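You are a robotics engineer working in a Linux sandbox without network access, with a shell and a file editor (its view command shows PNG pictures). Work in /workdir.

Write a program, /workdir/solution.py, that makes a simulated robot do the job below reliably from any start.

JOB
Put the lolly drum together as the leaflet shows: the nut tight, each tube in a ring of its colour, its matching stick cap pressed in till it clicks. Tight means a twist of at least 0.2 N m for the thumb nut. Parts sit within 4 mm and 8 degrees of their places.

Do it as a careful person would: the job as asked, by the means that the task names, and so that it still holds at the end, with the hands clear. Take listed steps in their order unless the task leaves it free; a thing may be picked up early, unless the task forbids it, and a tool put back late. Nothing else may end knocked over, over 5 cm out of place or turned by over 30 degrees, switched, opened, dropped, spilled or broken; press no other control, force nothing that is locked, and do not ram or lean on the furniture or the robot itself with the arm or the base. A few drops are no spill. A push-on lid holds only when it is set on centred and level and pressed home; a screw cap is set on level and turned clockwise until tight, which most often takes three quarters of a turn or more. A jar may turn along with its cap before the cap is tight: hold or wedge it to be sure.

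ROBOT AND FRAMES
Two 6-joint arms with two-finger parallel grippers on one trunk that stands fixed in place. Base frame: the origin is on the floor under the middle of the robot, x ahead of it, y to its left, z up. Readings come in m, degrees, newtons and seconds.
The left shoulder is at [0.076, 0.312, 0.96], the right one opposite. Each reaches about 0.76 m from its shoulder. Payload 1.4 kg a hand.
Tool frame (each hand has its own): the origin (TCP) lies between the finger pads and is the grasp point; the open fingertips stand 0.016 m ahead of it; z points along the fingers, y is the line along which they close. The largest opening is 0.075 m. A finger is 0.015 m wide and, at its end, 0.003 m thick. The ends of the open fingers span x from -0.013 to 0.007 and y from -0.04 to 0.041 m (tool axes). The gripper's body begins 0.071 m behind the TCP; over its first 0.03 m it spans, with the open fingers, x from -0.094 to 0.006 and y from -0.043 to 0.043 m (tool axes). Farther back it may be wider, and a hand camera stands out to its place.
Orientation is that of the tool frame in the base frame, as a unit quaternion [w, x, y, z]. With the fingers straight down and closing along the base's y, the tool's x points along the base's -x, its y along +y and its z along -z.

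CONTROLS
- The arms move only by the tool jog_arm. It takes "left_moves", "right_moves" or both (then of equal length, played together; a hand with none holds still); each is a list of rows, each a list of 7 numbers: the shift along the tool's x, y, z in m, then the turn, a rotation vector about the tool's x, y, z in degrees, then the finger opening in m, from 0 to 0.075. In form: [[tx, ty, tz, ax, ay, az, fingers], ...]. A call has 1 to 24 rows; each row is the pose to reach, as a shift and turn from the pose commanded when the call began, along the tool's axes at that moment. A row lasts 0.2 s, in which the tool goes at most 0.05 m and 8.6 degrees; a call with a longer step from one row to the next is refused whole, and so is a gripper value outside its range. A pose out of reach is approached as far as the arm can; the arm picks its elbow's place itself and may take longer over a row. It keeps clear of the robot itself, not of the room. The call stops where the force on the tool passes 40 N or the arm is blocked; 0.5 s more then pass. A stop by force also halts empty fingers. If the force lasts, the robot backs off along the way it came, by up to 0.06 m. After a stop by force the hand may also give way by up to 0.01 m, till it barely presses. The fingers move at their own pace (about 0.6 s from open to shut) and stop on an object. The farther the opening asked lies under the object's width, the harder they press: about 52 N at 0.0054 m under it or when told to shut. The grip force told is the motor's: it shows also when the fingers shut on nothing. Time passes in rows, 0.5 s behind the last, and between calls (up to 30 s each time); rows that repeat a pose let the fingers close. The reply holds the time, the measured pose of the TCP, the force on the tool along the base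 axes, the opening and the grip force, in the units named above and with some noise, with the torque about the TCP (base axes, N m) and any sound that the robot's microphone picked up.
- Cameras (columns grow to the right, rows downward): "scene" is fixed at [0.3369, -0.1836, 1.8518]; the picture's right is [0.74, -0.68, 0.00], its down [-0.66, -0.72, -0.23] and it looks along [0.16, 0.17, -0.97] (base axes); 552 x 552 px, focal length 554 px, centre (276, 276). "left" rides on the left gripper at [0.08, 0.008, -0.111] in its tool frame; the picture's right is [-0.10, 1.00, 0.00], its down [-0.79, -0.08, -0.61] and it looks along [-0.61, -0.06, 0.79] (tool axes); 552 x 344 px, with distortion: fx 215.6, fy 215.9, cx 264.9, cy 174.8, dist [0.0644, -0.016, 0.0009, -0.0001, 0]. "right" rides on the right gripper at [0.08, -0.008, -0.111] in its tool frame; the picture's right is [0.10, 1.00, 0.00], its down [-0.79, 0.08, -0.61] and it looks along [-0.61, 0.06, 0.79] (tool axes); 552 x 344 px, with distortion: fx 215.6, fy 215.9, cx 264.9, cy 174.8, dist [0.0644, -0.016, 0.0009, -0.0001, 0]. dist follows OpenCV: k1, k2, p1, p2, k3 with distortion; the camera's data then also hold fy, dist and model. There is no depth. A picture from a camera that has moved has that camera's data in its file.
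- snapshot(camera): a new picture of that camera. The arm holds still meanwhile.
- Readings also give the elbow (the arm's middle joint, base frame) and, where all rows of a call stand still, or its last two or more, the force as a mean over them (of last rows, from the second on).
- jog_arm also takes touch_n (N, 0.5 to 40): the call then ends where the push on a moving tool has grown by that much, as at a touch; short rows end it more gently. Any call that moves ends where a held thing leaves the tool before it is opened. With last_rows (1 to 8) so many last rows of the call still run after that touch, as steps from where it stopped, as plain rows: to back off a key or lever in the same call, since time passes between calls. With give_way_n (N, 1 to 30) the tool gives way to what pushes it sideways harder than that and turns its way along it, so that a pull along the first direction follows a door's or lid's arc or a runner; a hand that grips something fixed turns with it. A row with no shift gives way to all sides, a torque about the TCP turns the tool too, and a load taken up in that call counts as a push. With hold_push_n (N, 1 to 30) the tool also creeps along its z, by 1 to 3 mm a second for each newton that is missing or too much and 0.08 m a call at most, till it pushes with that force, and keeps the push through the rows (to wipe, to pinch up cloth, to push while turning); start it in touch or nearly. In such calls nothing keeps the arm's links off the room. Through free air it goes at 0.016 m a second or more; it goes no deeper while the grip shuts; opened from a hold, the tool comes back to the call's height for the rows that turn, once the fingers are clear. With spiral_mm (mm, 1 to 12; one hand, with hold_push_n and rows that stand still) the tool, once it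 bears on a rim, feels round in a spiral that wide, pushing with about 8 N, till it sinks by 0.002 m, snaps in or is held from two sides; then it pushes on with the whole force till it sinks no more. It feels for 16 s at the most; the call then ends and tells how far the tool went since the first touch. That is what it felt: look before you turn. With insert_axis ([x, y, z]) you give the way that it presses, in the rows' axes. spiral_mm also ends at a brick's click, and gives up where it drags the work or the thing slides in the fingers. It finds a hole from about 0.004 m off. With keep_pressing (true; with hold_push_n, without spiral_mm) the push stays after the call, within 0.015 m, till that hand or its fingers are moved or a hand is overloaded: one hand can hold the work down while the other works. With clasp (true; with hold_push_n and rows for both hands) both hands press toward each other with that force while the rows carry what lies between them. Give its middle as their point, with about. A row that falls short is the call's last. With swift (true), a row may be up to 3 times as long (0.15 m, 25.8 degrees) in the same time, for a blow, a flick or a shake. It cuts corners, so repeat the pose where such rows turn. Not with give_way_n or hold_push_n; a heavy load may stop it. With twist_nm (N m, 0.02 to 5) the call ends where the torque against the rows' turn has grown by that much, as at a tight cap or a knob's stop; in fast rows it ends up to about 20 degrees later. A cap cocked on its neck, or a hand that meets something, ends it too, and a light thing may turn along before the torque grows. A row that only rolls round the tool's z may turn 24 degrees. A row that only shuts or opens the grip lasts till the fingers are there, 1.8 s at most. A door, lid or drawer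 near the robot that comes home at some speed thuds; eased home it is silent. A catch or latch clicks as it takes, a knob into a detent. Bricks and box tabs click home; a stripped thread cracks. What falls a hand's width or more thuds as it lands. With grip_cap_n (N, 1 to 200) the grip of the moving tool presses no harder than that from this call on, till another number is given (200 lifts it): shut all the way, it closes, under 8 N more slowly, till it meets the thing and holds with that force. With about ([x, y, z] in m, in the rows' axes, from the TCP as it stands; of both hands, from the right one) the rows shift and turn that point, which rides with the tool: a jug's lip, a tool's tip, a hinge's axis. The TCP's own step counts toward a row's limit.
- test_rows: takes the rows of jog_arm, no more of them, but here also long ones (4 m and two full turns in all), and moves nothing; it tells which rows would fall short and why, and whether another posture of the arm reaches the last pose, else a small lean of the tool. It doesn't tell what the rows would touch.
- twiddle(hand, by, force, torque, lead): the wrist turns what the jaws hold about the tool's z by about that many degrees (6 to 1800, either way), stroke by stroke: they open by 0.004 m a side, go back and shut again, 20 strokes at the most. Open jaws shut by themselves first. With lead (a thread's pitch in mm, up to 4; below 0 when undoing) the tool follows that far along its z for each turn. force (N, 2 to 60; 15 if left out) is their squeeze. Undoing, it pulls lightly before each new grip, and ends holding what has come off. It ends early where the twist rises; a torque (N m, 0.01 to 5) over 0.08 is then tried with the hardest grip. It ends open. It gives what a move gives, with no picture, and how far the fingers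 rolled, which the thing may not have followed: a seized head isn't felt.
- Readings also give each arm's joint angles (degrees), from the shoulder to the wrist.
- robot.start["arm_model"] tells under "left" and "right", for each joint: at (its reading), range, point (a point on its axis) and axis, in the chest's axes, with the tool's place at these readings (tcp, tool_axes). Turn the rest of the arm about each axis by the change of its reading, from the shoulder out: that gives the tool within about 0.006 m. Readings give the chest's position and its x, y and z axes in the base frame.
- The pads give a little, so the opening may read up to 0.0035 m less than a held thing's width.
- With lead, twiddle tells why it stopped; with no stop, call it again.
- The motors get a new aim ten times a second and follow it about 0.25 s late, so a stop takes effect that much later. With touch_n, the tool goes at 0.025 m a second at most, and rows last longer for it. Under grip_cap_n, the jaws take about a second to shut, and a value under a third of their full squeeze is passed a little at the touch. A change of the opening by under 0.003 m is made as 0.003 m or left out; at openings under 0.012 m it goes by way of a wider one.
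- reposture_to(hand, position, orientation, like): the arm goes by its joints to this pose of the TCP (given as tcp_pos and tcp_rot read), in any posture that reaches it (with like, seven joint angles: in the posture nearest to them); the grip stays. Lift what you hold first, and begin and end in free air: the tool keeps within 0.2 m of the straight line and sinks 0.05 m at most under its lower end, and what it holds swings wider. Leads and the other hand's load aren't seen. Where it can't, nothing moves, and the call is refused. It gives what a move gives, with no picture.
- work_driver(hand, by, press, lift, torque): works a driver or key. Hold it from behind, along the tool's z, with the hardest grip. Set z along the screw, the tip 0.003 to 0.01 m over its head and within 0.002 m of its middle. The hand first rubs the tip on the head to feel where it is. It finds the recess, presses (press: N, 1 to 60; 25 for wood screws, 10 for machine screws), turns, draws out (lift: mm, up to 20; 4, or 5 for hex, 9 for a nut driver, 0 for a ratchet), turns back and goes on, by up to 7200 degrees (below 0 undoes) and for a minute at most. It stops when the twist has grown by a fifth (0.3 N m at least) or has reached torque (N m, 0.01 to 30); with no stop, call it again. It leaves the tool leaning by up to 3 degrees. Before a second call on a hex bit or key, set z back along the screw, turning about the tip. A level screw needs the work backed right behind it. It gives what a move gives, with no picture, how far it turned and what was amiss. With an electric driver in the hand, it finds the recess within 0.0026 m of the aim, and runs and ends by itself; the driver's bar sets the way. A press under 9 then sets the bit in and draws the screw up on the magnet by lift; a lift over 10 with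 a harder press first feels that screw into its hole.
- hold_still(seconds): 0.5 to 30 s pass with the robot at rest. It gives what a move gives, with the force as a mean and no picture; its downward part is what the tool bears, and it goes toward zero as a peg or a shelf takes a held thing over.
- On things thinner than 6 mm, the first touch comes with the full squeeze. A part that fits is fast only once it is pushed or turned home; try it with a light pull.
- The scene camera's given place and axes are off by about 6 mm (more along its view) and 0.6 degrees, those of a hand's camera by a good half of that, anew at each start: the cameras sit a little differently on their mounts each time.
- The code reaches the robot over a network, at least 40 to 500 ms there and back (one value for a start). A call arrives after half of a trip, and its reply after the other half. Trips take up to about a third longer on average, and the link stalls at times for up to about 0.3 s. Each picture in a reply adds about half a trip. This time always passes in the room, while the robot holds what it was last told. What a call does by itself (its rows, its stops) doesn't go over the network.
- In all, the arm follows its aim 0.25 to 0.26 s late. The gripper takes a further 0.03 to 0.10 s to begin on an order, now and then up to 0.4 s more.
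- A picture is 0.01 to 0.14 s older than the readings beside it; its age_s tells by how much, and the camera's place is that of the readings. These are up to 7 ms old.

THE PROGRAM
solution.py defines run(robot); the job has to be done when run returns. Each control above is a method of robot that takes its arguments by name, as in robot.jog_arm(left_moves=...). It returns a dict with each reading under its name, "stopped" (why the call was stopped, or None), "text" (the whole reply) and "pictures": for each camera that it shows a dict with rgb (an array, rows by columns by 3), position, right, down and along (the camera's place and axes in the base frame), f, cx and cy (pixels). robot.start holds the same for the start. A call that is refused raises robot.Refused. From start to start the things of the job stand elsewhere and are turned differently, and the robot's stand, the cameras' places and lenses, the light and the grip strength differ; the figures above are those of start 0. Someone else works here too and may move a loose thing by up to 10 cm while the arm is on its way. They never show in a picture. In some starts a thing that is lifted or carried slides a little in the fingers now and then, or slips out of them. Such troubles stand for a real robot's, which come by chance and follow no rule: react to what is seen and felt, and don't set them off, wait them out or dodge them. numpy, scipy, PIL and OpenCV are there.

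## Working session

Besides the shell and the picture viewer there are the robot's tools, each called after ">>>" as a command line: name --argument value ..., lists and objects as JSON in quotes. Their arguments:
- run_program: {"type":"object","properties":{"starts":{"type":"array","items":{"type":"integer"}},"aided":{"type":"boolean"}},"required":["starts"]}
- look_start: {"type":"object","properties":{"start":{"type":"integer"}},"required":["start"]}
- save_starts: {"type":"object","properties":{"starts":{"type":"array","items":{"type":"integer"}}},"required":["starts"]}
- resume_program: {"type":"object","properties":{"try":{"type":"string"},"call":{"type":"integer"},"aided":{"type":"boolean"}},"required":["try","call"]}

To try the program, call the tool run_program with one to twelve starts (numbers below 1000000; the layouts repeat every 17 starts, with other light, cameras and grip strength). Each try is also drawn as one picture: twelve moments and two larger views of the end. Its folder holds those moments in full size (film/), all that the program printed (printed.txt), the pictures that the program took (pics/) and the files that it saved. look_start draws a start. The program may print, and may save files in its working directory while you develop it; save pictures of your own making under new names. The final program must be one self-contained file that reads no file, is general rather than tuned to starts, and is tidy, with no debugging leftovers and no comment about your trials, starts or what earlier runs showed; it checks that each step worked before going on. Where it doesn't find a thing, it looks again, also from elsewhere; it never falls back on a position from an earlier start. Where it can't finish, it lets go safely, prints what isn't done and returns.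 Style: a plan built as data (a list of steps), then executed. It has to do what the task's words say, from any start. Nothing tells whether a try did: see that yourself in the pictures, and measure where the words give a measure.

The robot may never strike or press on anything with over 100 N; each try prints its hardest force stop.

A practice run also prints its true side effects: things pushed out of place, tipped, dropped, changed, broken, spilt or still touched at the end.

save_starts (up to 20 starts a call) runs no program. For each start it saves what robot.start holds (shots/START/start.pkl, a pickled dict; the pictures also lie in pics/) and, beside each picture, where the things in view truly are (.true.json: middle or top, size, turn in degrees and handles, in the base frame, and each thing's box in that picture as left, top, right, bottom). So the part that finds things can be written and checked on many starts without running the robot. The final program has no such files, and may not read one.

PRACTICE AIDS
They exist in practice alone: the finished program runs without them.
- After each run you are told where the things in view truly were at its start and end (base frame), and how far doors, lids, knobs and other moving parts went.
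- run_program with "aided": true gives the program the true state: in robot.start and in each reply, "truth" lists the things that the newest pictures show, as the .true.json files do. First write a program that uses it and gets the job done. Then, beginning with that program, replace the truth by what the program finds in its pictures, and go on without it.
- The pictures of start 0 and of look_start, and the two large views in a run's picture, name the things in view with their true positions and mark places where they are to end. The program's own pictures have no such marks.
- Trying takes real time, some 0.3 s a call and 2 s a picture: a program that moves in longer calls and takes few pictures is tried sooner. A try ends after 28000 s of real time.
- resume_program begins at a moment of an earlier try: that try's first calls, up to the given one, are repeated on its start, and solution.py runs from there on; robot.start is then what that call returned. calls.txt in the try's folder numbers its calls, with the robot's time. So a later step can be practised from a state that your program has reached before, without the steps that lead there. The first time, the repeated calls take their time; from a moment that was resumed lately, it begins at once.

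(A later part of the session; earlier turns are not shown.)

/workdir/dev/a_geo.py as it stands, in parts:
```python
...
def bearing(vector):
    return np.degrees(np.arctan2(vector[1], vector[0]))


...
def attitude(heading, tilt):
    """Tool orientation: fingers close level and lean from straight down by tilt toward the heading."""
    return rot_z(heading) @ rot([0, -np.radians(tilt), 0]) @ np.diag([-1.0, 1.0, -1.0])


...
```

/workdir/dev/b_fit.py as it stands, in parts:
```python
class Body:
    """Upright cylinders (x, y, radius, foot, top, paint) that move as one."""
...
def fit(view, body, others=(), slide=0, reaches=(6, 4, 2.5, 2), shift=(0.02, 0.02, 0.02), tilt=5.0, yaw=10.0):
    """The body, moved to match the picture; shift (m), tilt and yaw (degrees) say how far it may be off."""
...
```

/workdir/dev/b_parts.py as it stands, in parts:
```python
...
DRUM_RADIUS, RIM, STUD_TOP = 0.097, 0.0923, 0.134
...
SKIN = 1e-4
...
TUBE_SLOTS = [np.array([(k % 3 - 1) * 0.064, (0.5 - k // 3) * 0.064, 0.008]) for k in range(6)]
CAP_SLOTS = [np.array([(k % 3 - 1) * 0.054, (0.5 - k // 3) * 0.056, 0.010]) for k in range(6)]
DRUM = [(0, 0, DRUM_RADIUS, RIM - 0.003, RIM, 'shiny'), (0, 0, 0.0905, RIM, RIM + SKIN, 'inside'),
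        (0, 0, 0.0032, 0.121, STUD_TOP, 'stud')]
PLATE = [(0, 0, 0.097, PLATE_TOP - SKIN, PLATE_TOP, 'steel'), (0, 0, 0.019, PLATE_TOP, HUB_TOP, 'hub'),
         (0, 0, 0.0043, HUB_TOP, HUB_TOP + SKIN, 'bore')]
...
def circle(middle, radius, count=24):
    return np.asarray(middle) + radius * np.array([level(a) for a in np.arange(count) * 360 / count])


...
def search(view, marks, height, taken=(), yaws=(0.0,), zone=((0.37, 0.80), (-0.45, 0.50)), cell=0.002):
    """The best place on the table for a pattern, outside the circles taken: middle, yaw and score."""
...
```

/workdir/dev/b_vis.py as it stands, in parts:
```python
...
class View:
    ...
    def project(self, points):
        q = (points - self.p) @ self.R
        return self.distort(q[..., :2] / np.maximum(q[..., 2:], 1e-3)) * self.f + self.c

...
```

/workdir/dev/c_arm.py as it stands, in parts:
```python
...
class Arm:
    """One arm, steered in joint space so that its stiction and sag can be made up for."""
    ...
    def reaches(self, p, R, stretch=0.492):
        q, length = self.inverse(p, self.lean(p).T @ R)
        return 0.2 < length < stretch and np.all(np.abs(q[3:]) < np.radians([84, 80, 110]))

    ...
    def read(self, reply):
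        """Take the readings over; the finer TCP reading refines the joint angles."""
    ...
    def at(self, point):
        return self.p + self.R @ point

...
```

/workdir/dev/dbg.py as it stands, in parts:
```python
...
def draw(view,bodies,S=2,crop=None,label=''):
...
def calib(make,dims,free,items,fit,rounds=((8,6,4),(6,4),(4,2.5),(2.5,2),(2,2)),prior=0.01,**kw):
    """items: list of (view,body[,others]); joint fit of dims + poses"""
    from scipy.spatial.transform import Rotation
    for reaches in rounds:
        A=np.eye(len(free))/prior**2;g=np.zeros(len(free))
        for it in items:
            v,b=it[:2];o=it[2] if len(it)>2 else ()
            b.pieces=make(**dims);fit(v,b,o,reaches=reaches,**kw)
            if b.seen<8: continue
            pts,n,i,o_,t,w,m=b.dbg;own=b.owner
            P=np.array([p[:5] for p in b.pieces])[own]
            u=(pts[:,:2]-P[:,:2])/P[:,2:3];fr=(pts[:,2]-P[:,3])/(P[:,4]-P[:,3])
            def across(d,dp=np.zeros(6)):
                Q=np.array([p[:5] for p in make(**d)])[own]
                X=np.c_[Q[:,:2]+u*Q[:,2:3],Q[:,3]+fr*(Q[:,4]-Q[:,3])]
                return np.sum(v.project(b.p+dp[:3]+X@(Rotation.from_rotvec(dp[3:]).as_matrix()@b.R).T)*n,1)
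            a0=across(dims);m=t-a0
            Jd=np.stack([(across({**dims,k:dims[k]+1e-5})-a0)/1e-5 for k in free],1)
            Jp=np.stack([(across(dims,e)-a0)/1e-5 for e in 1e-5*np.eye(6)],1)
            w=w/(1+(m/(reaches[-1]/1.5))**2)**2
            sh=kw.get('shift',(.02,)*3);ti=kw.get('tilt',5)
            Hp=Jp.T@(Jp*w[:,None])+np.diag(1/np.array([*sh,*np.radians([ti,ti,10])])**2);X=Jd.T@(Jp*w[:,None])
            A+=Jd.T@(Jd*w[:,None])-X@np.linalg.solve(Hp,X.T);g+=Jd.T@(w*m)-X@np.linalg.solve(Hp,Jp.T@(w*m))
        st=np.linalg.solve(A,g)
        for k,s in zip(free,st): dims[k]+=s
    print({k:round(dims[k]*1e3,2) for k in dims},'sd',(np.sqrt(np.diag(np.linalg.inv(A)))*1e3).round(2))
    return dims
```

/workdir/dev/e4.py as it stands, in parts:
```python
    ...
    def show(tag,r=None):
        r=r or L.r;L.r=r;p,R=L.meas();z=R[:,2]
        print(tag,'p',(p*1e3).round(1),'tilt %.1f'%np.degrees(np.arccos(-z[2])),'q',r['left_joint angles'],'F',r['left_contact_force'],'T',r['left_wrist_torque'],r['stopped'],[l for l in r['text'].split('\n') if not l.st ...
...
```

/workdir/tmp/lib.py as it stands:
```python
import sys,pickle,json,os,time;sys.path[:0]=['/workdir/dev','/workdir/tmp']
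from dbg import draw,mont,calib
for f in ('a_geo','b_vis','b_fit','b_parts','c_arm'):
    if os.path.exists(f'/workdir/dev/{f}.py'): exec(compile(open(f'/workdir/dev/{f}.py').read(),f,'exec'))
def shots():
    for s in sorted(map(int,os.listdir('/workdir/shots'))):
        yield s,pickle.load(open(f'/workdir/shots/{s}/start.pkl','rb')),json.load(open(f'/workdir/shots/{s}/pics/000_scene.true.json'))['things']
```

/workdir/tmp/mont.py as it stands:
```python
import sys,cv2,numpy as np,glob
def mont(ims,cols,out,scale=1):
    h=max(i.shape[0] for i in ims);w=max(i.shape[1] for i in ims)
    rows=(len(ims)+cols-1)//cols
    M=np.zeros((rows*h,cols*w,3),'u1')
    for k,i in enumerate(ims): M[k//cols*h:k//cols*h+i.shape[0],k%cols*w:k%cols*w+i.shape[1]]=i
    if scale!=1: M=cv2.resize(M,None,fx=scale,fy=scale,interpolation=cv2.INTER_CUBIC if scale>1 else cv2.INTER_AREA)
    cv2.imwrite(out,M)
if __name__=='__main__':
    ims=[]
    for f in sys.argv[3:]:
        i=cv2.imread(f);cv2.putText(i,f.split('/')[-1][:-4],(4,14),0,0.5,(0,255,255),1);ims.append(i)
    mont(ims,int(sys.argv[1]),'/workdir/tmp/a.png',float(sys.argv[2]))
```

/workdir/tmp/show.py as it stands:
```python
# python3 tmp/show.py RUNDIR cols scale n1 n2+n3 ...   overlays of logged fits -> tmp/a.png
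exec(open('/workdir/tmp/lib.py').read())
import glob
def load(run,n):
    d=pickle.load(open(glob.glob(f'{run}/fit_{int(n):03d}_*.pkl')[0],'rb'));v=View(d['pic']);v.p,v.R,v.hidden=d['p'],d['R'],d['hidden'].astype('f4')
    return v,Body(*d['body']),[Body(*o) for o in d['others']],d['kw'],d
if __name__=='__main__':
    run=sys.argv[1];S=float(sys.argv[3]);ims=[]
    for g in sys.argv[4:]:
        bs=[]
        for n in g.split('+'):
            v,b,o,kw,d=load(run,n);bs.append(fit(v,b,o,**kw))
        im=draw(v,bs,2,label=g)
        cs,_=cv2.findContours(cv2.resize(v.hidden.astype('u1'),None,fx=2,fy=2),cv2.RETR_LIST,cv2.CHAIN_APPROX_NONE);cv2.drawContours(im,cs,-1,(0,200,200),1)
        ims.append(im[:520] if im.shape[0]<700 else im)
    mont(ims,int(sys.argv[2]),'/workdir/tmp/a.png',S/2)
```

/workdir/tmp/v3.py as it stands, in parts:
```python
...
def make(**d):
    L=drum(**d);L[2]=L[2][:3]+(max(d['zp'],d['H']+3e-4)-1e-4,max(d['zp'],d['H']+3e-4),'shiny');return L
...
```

View /workdir/tmp/a.png

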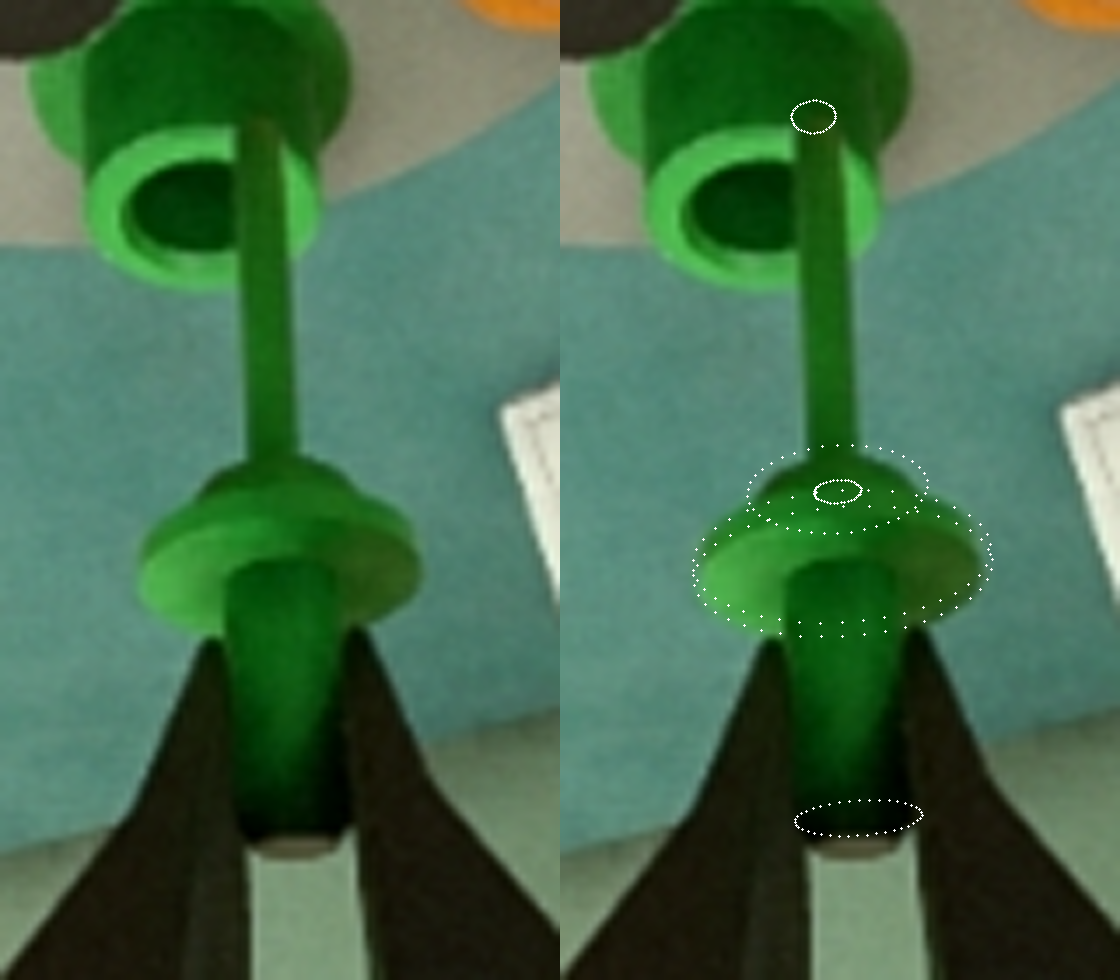

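```bash
cd /workdir && cat > tmp/c2.py <<'E'
exec(open('/workdir/tmp/show.py').read().split("if __name__")[0])
import re
run='runs/016_start9'
def capm(col,foot,D,sunk):
    x,y,z=foot
    P=[(x,y,D['fr'],z+D['f0'],z+D['f1'],col),(x,y,D['hr'],z+D['f1'],z+D['top'],col)]
    return P+[(x,y,D['pr'],z+D['p0'],z+D['f0'],col)]+([] if sunk else [(x,y,D['sr'],z+D['s0'],z+D['p0'],col)])
D=dict(fr=.015,f0=.053,f1=.057,hr=.006,top=.083,pr=.0085,p0=.045,sr=.0027,s0=0)
v,b,o,kw,d=load(run,104)
cols=[p[5] for p in b.pieces[::2]]
rack=Body([],*d['out'])
mk=lambda **D:[p for k in range(6) for p in capm(cols[k],CAP_SLOTS[k],D,1)[:2]]
v2,b2,o2,kw2,d2=load(run,105)
r2=Body([],o2[0].p,o2[0].R)
D=calib(mk,D,['fr','f0','f1','hr'],[(v,rack),(v2,r2)],fit)
ims=[draw(v,[rack],5,(900,600)),draw(v2,[r2],5,(900,600))]
items=[]
for n in (106,114,122,130,138,146):
    v,b,o,kw,d=load(run,n);items.append((v,b))
D=calib(lambda **D:capm('green',(0,0,0),D,0),D,['pr','p0','sr'],items,fit,shift=(.002,)*3,tilt=1.5,yaw=.01)
for v,b in items[:2]: ims.append(draw(v,[b],5,(900,600)))
for (v,b),n in zip(items,(106,114,122,130,138,146)): print(b.seen,round(b.support,2),(b.p-load(run,n)[1].p)*1e3,b.tilt)
mont(ims,2,'tmp/a.png',0.8)
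E
python3 tmp/c2.py
```

```text
{'fr': np.float64(15.0), 'f0': np.float64(53.0), 'f1': np.float64(57.0), 'hr': np.float64(6.0), 'top': 83.0, 'pr': 8.5, 'p0': 45.0, 'sr': 2.7, 's0': 0.0} sd [10. 10. 10. 10.]
{'fr': np.float64(15.0), 'f0': np.float64(53.0), 'f1': np.float64(57.0), 'hr': np.float64(6.0), 'top': 83.0, 'pr': np.float64(8.5), 'p0': np.float64(45.0), 'sr': np.float64(2.7), 's0': 0.0} sd [10. 10. 10.]
0 0.0 [0. 0. 0.] 0.6933987371763346
0 0.0 [0. 0. 0.] 0.17477364854968663
0 0.0 [0. 0. 0.] 0.8027162641499507
0 0.0 [0. 0. 0.] 0.242170714507167
0 0.0 [0. 0. 0.] 0.5796197808872422
0 0.0 [0. 0. 0.] 0.16460593335513515
```

View /workdir/tmp/a.png

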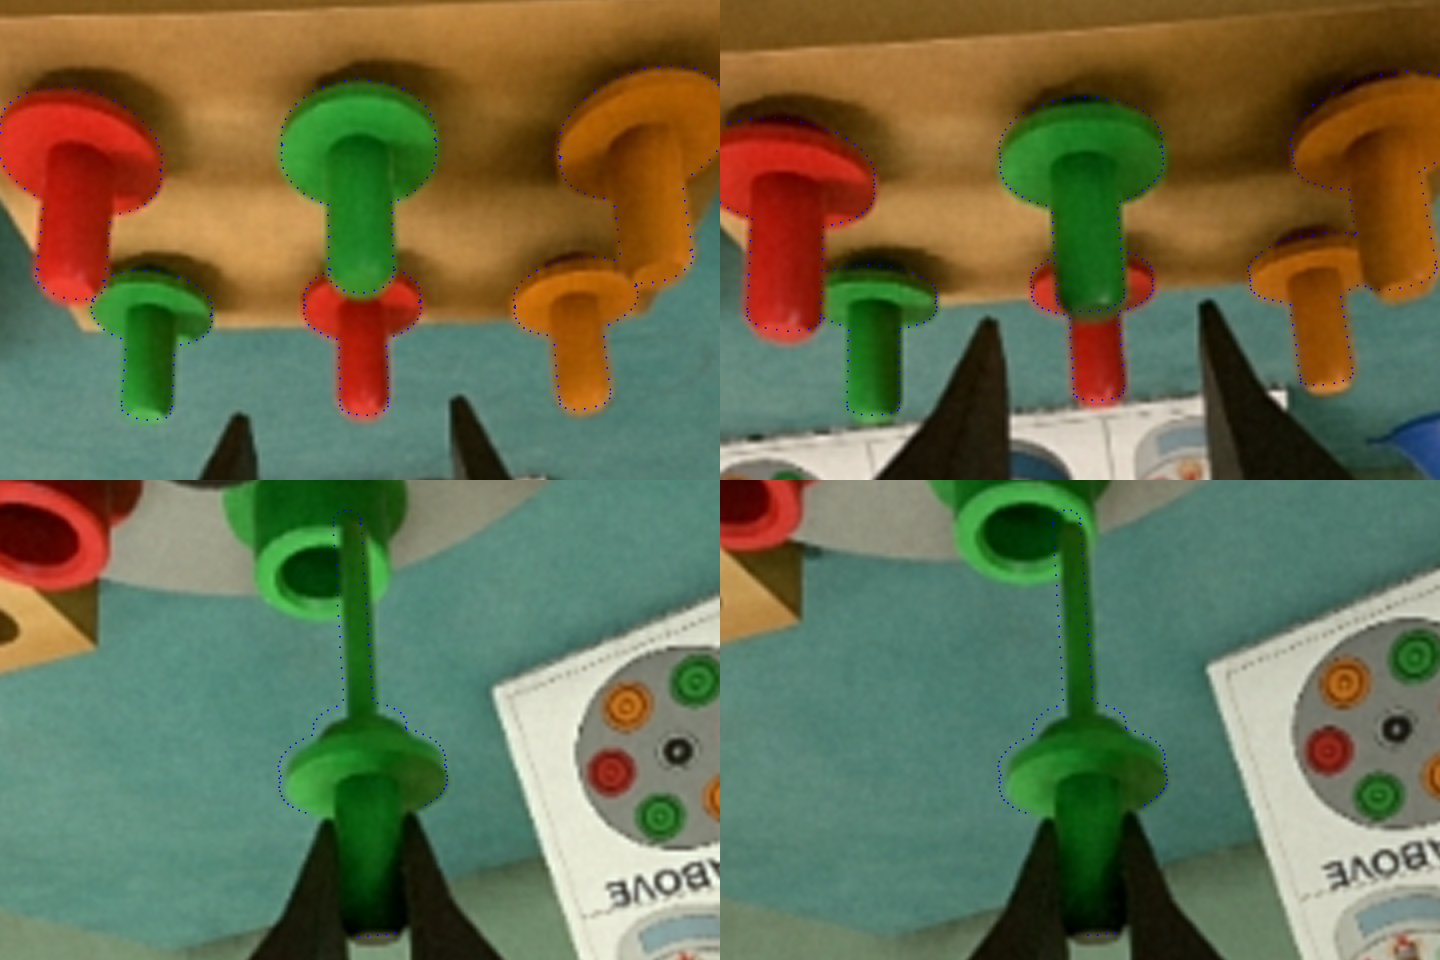

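```bash
cd /workdir && python3 - <<'E'
s=open('dev/dbg.py').read()
s=s.replace("b.pieces=make(**dims);fit(v,b,o,reaches=reaches,**kw)","b.pieces=make(**dims);b.__dict__.update(fit(v,b,o,reaches=reaches,**kw).__dict__)")
s=s.replace("print({k:round(dims[k]*1e3,2) for k in dims}","print({k:round(float(dims[k])*1e3,2) for k in dims}")
open('dev/dbg.py','w').write(s)
E
sed -i "s/D=calib(lambda \*\*D:capm('green',(0,0,0),D,0),D,\['pr','p0','sr'\]/D=calib(lambda **D:capm('green',(0,0,0),D,0),D,['pr','p0','sr','f0']/" tmp/c2.py; python3 tmp/c2.py
```

```text
{'fr': 15.36, 'f0': 53.73, 'f1': 56.18, 'hr': 6.23, 'top': 83.0, 'pr': 8.5, 'p0': 45.0, 'sr': 2.7, 's0': 0.0} sd [0.07 0.18 0.19 0.06]
{'fr': 15.36, 'f0': 52.27, 'f1': 56.18, 'hr': 6.23, 'top': 83.0, 'pr': 8.69, 'p0': 45.39, 'sr': 2.81, 's0': 0.0} sd [0.22 0.29 0.06 0.25]
69 0.7 [ 5.7566 -2.4633 -2.4938] 3.016033172473416
79 0.81 [ 6.1602 -2.6501 -2.747 ] 2.4094284679966393
85 0.86 [ 6.0511 -2.5993 -2.0841] 1.2231083120736812
79 0.81 [ 5.7253 -2.6257 -2.2581] 2.1900647856767788
84 0.86 [ 6.342  -2.4406 -2.6252] 1.6930994722754251
82 0.83 [ 5.6967 -2.7317 -2.9419] 1.9991144098817208
```

View /workdir/tmp/a.png

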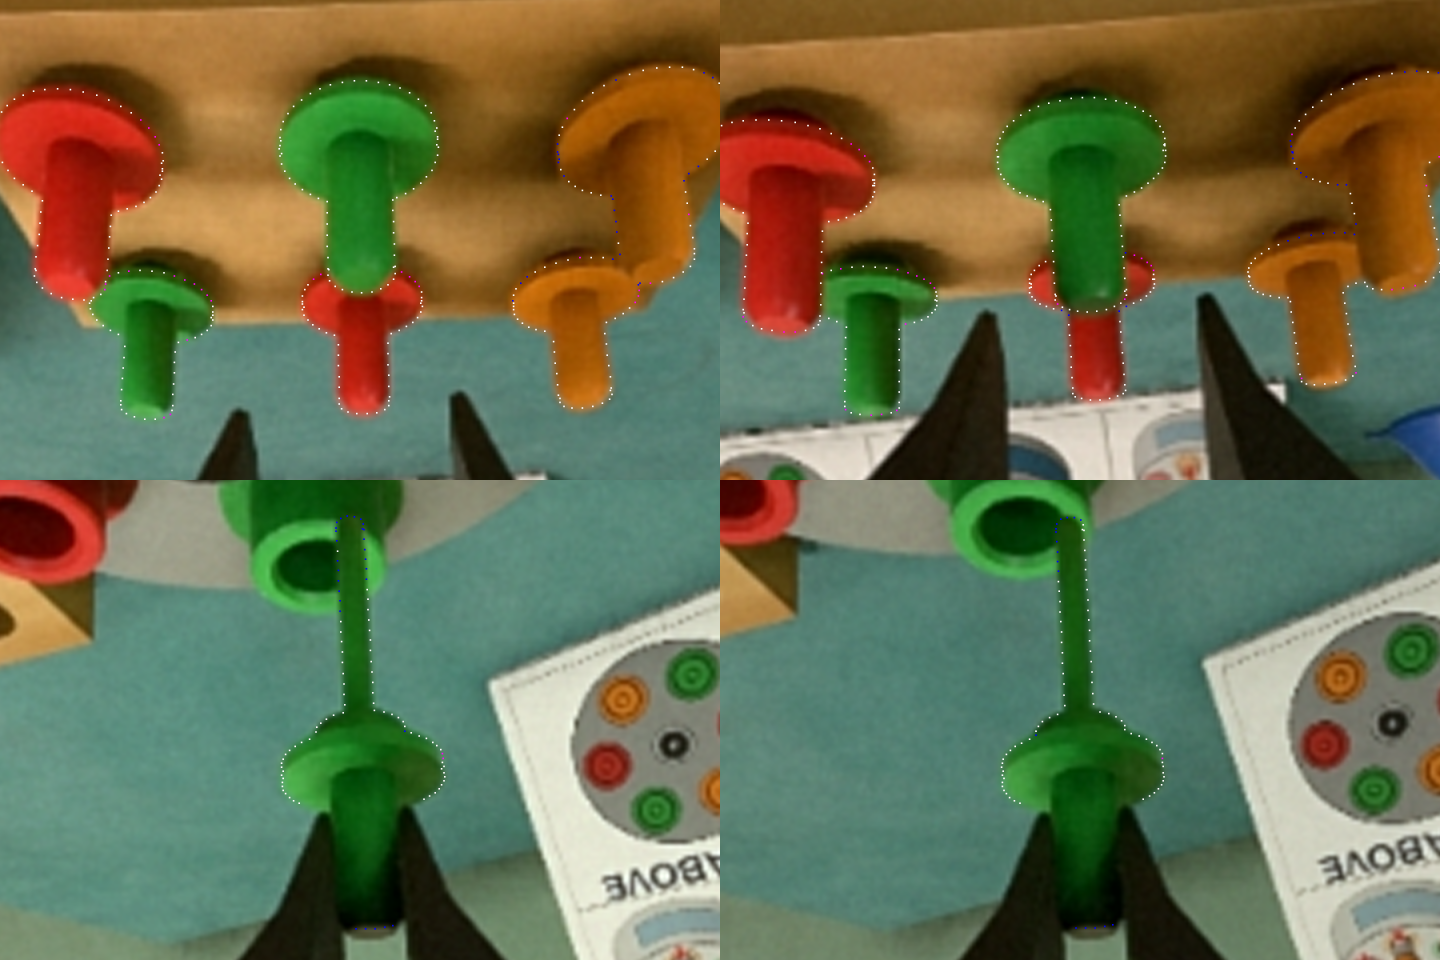

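```bash
cd /workdir
cat > tmp/c3.py <<'E'
exec(open('/workdir/tmp/show.py').read().split("if __name__")[0])
import re
res=[]
for run in ['015_start1','015_start2','015_start3','016_start1','016_start4','016_start8','016_start9']:
    L=open(f'runs/{run}/log.txt').read().split('\n')
    drum=None;last=None;pair=None
    for l in L:
        m=re.search(r'fit (\d+) (\w+) (\d+)',l)
        if m and m[2]=='shiny': drum=m[1]
        if m and m[2]=='steel': last=m[1]
        if 'plate off' in l:
            z=float(re.search(r'plate off \[([^\]]*)\]',l)[1].split()[2])
            if z<3: pair=(drum,last)
    if not pair: continue
    v,b,o,kw,d=load('runs/'+run,pair[0]);v2,b2,o2,kw2,d2=load('runs/'+run,pair[1])
    plate=fit(v2,Body(PLATE,*d2['out']))
    row=[]
    for R,Ri in ((.097,.0905),(.0978,.0912),(.0978,.0905),(.0985,.092)):
        dr=fit(v,Body([(0,0,R,RIM-.003,RIM,'shiny'),(0,0,Ri,RIM,RIM+SKIN,'inside'),DRUM[2]],*d['out']),yaw=.01)
        a=(dr.at((0,0,RIM))-v.p)@v.R;c=(plate.p-v2.p)@v2.R
        row.append(np.r_[v2.R@(c-a)*1e3,dr.support])
    print(run,np.round(row,1).tolist(),'ray',np.round((plate.p-v2.p),2));res.append(row)
print(np.mean(res,0).round(2),np.std(res,0).round(2))
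E
python3 tmp/c3.py
cat > tmp/c4.py <<'E'
exec(open('/workdir/tmp/lib.py').read())
class R: pass
for s,st,th in shots():
    if s>16: break
    r=R();r.start=st;A=[Arm(r,'left'),Arm(r,'right')]
    n=[t for t in th if 'nut' in t['name']]
    if not n: continue
    p=np.array(n[0]['centre']);p[2]=.738
    out=[]
    for a in A:
        out.append([next((t for t in range(0,70,2) if a.reaches(q,attitude(bearing(q-a.base),t))),99) for q in (p,np.array([.48,.03,.89]))])
    print(s,p[:2],out)
E
python3 tmp/c4.py
```

```text
015_start2 [[2.4, 0.6, 0.8, 0.6], [1.4, -1.3, 2.1, 0.7], [1.5, -1.2, 1.7, 0.6], [0.4, -3.1, 3.4, 0.7]] ray [ 0.13  0.24 -0.16]
015_start3 [[2.0, 0.4, -0.5, 0.6], [1.1, -1.7, 0.8, 0.6], [1.2, -1.4, 0.3, 0.6], [0.1, -3.7, 2.1, 0.6]] ray [ 0.12  0.26 -0.16]
016_start1 [[2.2, -0.5, -2.1, 0.6], [1.1, -2.6, -0.8, 0.6], [1.3, -2.4, -1.4, 0.5], [0.1, -4.4, 0.4, 0.6]] ray [ 0.13  0.25 -0.16]
016_start4 [[3.5, 1.2, 1.2, 0.6], [2.5, -0.9, 2.4, 0.6], [2.7, -0.2, 1.7, 0.5], [1.6, -2.9, 3.6, 0.6]] ray [ 0.13  0.26 -0.15]
016_start8 [[2.8, 1.1, 0.5, 0.5], [1.8, -0.9, 1.7, 0.5], [1.9, -0.3, 1.0, 0.5], [0.9, -3.0, 3.1, 0.5]] ray [ 0.12  0.26 -0.16]
016_start9 [[2.9, -0.1, 1.1, 0.6], [1.9, -2.2, 2.4, 0.6], [2.0, -2.0, 1.8, 0.6], [1.0, -4.2, 3.7, 0.6]] ray [ 0.12  0.26 -0.16]
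[[ 2.63  0.45  0.16  0.6 ]
 [ 1.61 -1.59  1.43  0.6 ]
 [ 1.77 -1.25  0.87  0.55]
 [ 0.67 -3.54  2.73  0.61]] [[0.49 0.63 1.16 0.03]
 [0.5  0.64 1.15 0.04]
 [0.51 0.82 1.13 0.03]
 [0.51 0.61 1.17 0.04]]
0 [0.446 0.043] [[0, 16], [12, 24]]
1 [ 0.465 -0.016] [[12, 16], [8, 24]]
2 [0.416 0.021] [[0, 16], [4, 24]]
3 [ 0.418 -0.076] [[14, 16], [0, 24]]
4 [0.425 0.033] [[0, 16], [8, 24]]
5 [0.432 0.05 ] [[0, 16], [12, 24]]
6 [ 0.464 -0.062] [[18, 16], [2, 24]]
7 [0.424 0.028] [[0, 16], [6, 24]]
8 [0.431 0.063] [[0, 16], [14, 24]]
9 [0.45  0.122] [[0, 16], [26, 24]]
10 [ 0.435 -0.006] [[4, 16], [4, 24]]
11 [0.434 0.046] [[0, 16], [10, 24]]
12 [0.469 0.002] [[10, 16], [10, 24]]
13 [ 0.443 -0.041] [[12, 16], [0, 24]]
14 [ 0.429 -0.029] [[8, 16], [0, 24]]
15 [0.458 0.038] [[4, 16], [14, 24]]
16 [ 0.446 -0.031] [[10, 16], [2, 24]]
```

```bash
cd /workdir && cat > tmp/c5.py <<'E'
exec(open('/workdir/tmp/show.py').read().split("if __name__")[0])
import re
ims=[]
for run in ['015_start2','015_start3','016_start1','016_start4','016_start8','016_start9']:
    L=open(f'runs/{run}/log.txt').read().split('\n')
    for l in L:
        m=re.search(r'fit (\d+) (\w+) (\d+)',l)
        if m and m[2]=='shiny': drum=m[1]
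        if 'plate off' in l: break
    v,b,o,kw,d=load('runs/'+run,drum)
    dr=fit(v,b,o,**kw)
    if len(ims)==0: big=draw(v,[dr],5,(1080,760))
    c=v.project(dr.at((0,0,.12))).astype(int);x0,y0=c-(18,25)
    im=cv2.resize(np.clip(v.rgb*255,0,255).astype('u1')[y0:y0+50,x0:x0+36,::-1].copy(),None,fx=5,fy=5,interpolation=cv2.INTER_CUBIC)
    for z,r in ((STUD_TOP,.0032),(.121,.0032),(RIM,.016)):
        for p in v.project(dr.at(circle((0,0,z),r,24))):
            x,y=((p-(x0,y0)+.5)*5).astype(int);cv2.circle(im,(x,y),1,(0,0,255),-1)
    ims.append(im)
cv2.imwrite('tmp/a.png',np.vstack([big,np.hstack(ims)]))
E
python3 tmp/c5.py
```

```text
(no output)
```

View /workdir/tmp/a.png

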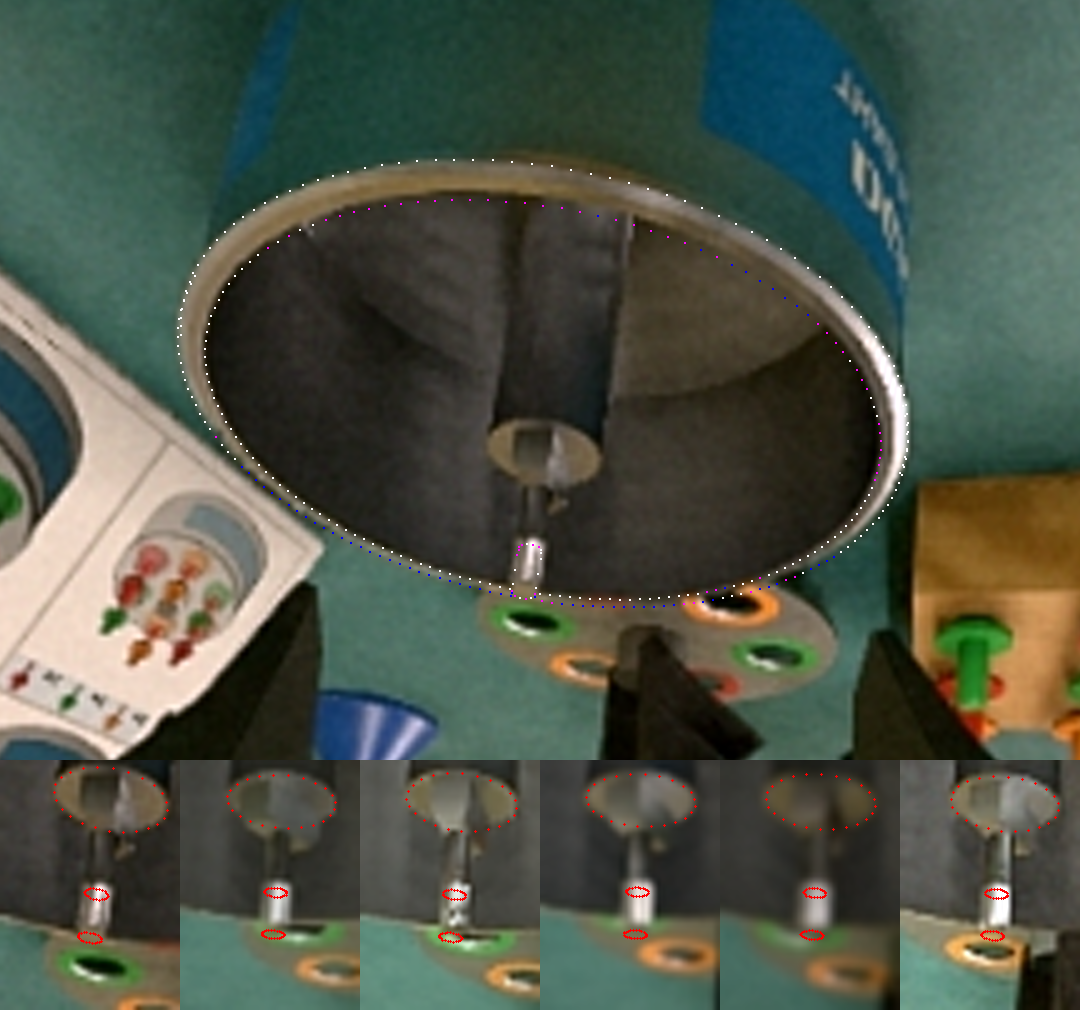

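```bash
cd /workdir && grep -n "fit .* \(red\|green\|orange\) \(18\|15\|12\|9\|6\|3\) " runs/016_start9/log.txt | cut -c1-110 | head -20; cat > tmp/c6.py <<'E'
exec(open('/workdir/tmp/show.py').read().split("if __name__")[0])
import re
run='runs/016_start9';items=[];ims=[]
for l in open(run+'/log.txt'):
    m=re.search(r'fit (\d+) (red|green|orange) (15|12|9|6) ',l)
    if not m or int(m[1])>100: continue
    v,b,o,kw,d=load(run,m[1])
    have=[np.array(p[:2]) for p in b.pieces]
    empty=[s for s in TUBE_SLOTS if min(np.hypot(*(h-s[:2])) for h in have)>.01]
    P=list(b.pieces)
    mk=lambda r,z:P+[(s[0],s[1],r,z-SKIN,z,'bore') for s in empty]
    bb=Body([],*d['out'])
    print(len(empty),end=' ');calib(mk,dict(r=.0145,z=.041),['r','z'],[(v,bb)],fit)
    ims.append(draw(v,[bb],2,(560,400)))
mont(ims,2,'tmp/a.png',1)
E
python3 tmp/c6.py
```

```text
154:[214 422s] fit 56 red 18 seen 597 sup 0.88 moved [-2.5  6.2  2.1] turn [ 0.3 -0.6 -2.1]
155:[216 425s] fit 57 orange 3 seen 149 sup 0.81 moved [-0.7 -0.2  0.5] turn [ 0.1 -0.1  0. ]
169:[230 448s] fit 63 orange 3 seen 77 sup 0.87 moved [-0.1 -0.4 -0.2] turn [ 0. -0. -0.]
175:[232 453s] fit 64 red 15 seen 450 sup 0.91 moved [-2.3 -2.2  0.6] turn [-0.8  0.3 -0.6]
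176:[234 455s] fit 65 green 3 seen 144 sup 0.83 moved [-0.8  2.1  0.4] turn [-0. -0.  0.]
190:[251 481s] fit 71 green 3 seen 70 sup 0.63 moved [-0.3  0.2  0.5] turn [ 0. -0.  0.]
196:[253 486s] fit 72 red 12 seen 396 sup 0.93 moved [ 3.6 -3.8 -1.4] turn [-0.4  0.4  0.2]
197:[255 489s] fit 73 red 3 seen 144 sup 0.82 moved [ 0.9  0.  -0.1] turn [-0.1  0.1  0. ]
211:[270 515s] fit 79 red 3 seen 67 sup 0.60 moved [-0.1 -0.7 -0.2] turn [ 0. -0. -0.]
217:[272 520s] fit 80 red 9 seen 251 sup 0.88 moved [-4.5  2.   1.9] turn [-0.3  0.  -0.1]
218:[274 522s] fit 81 red 3 seen 149 sup 0.94 moved [-0.6  3.6 -0.3] turn [-0.1  0.   0. ]
232:[290 548s] fit 87 red 3 seen 65 sup 0.64 moved [-1.1 -0.9  0.2] turn [ 0. -0.  0.]
238:[292 553s] fit 88 orange 6 seen 202 sup 0.88 moved [ 4.4 -1.9 -2. ] turn [-0.1  0.  -0.4]
239:[294 555s] fit 89 green 3 seen 139 sup 0.87 moved [0.2 1.4 0.3] turn [-0.1  0.   0. ]
253:[309 581s] fit 95 green 3 seen 63 sup 0.62 moved [-0.3 -0.8  1. ] turn [ 0. -0. -0.]
259:[311 586s] fit 96 orange 3 seen 118 sup 0.92 moved [-2.9  1.   1.5] turn [-0.1 -0.   0. ]
260:[313 588s] fit 97 orange 3 seen 135 sup 0.87 moved [-0.   3.8 -0. ] turn [-0.1 -0.   0. ]
274:[330 616s] fit 103 orange 3 seen 62 sup 0.60 moved [-0.2 -1.3  1.3] turn [ 0. -0. -0.]
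280:[334 627s] fit 104 orange 12 seen 306 sup 0.82 moved [-0.1  7.2 14.4] turn [ 2.3 -2.4 -4.2]
1 {'r': 14.36, 'z': 41.15} sd [3.93 5.77]
2 {'r': 13.7, 'z': 42.04} sd [0.16 0.29]
3 {'r': 13.72, 'z': 42.47} sd [0.22 0.68]
4 {'r': 13.72, 'z': 42.39} sd [0.1  0.47]
```

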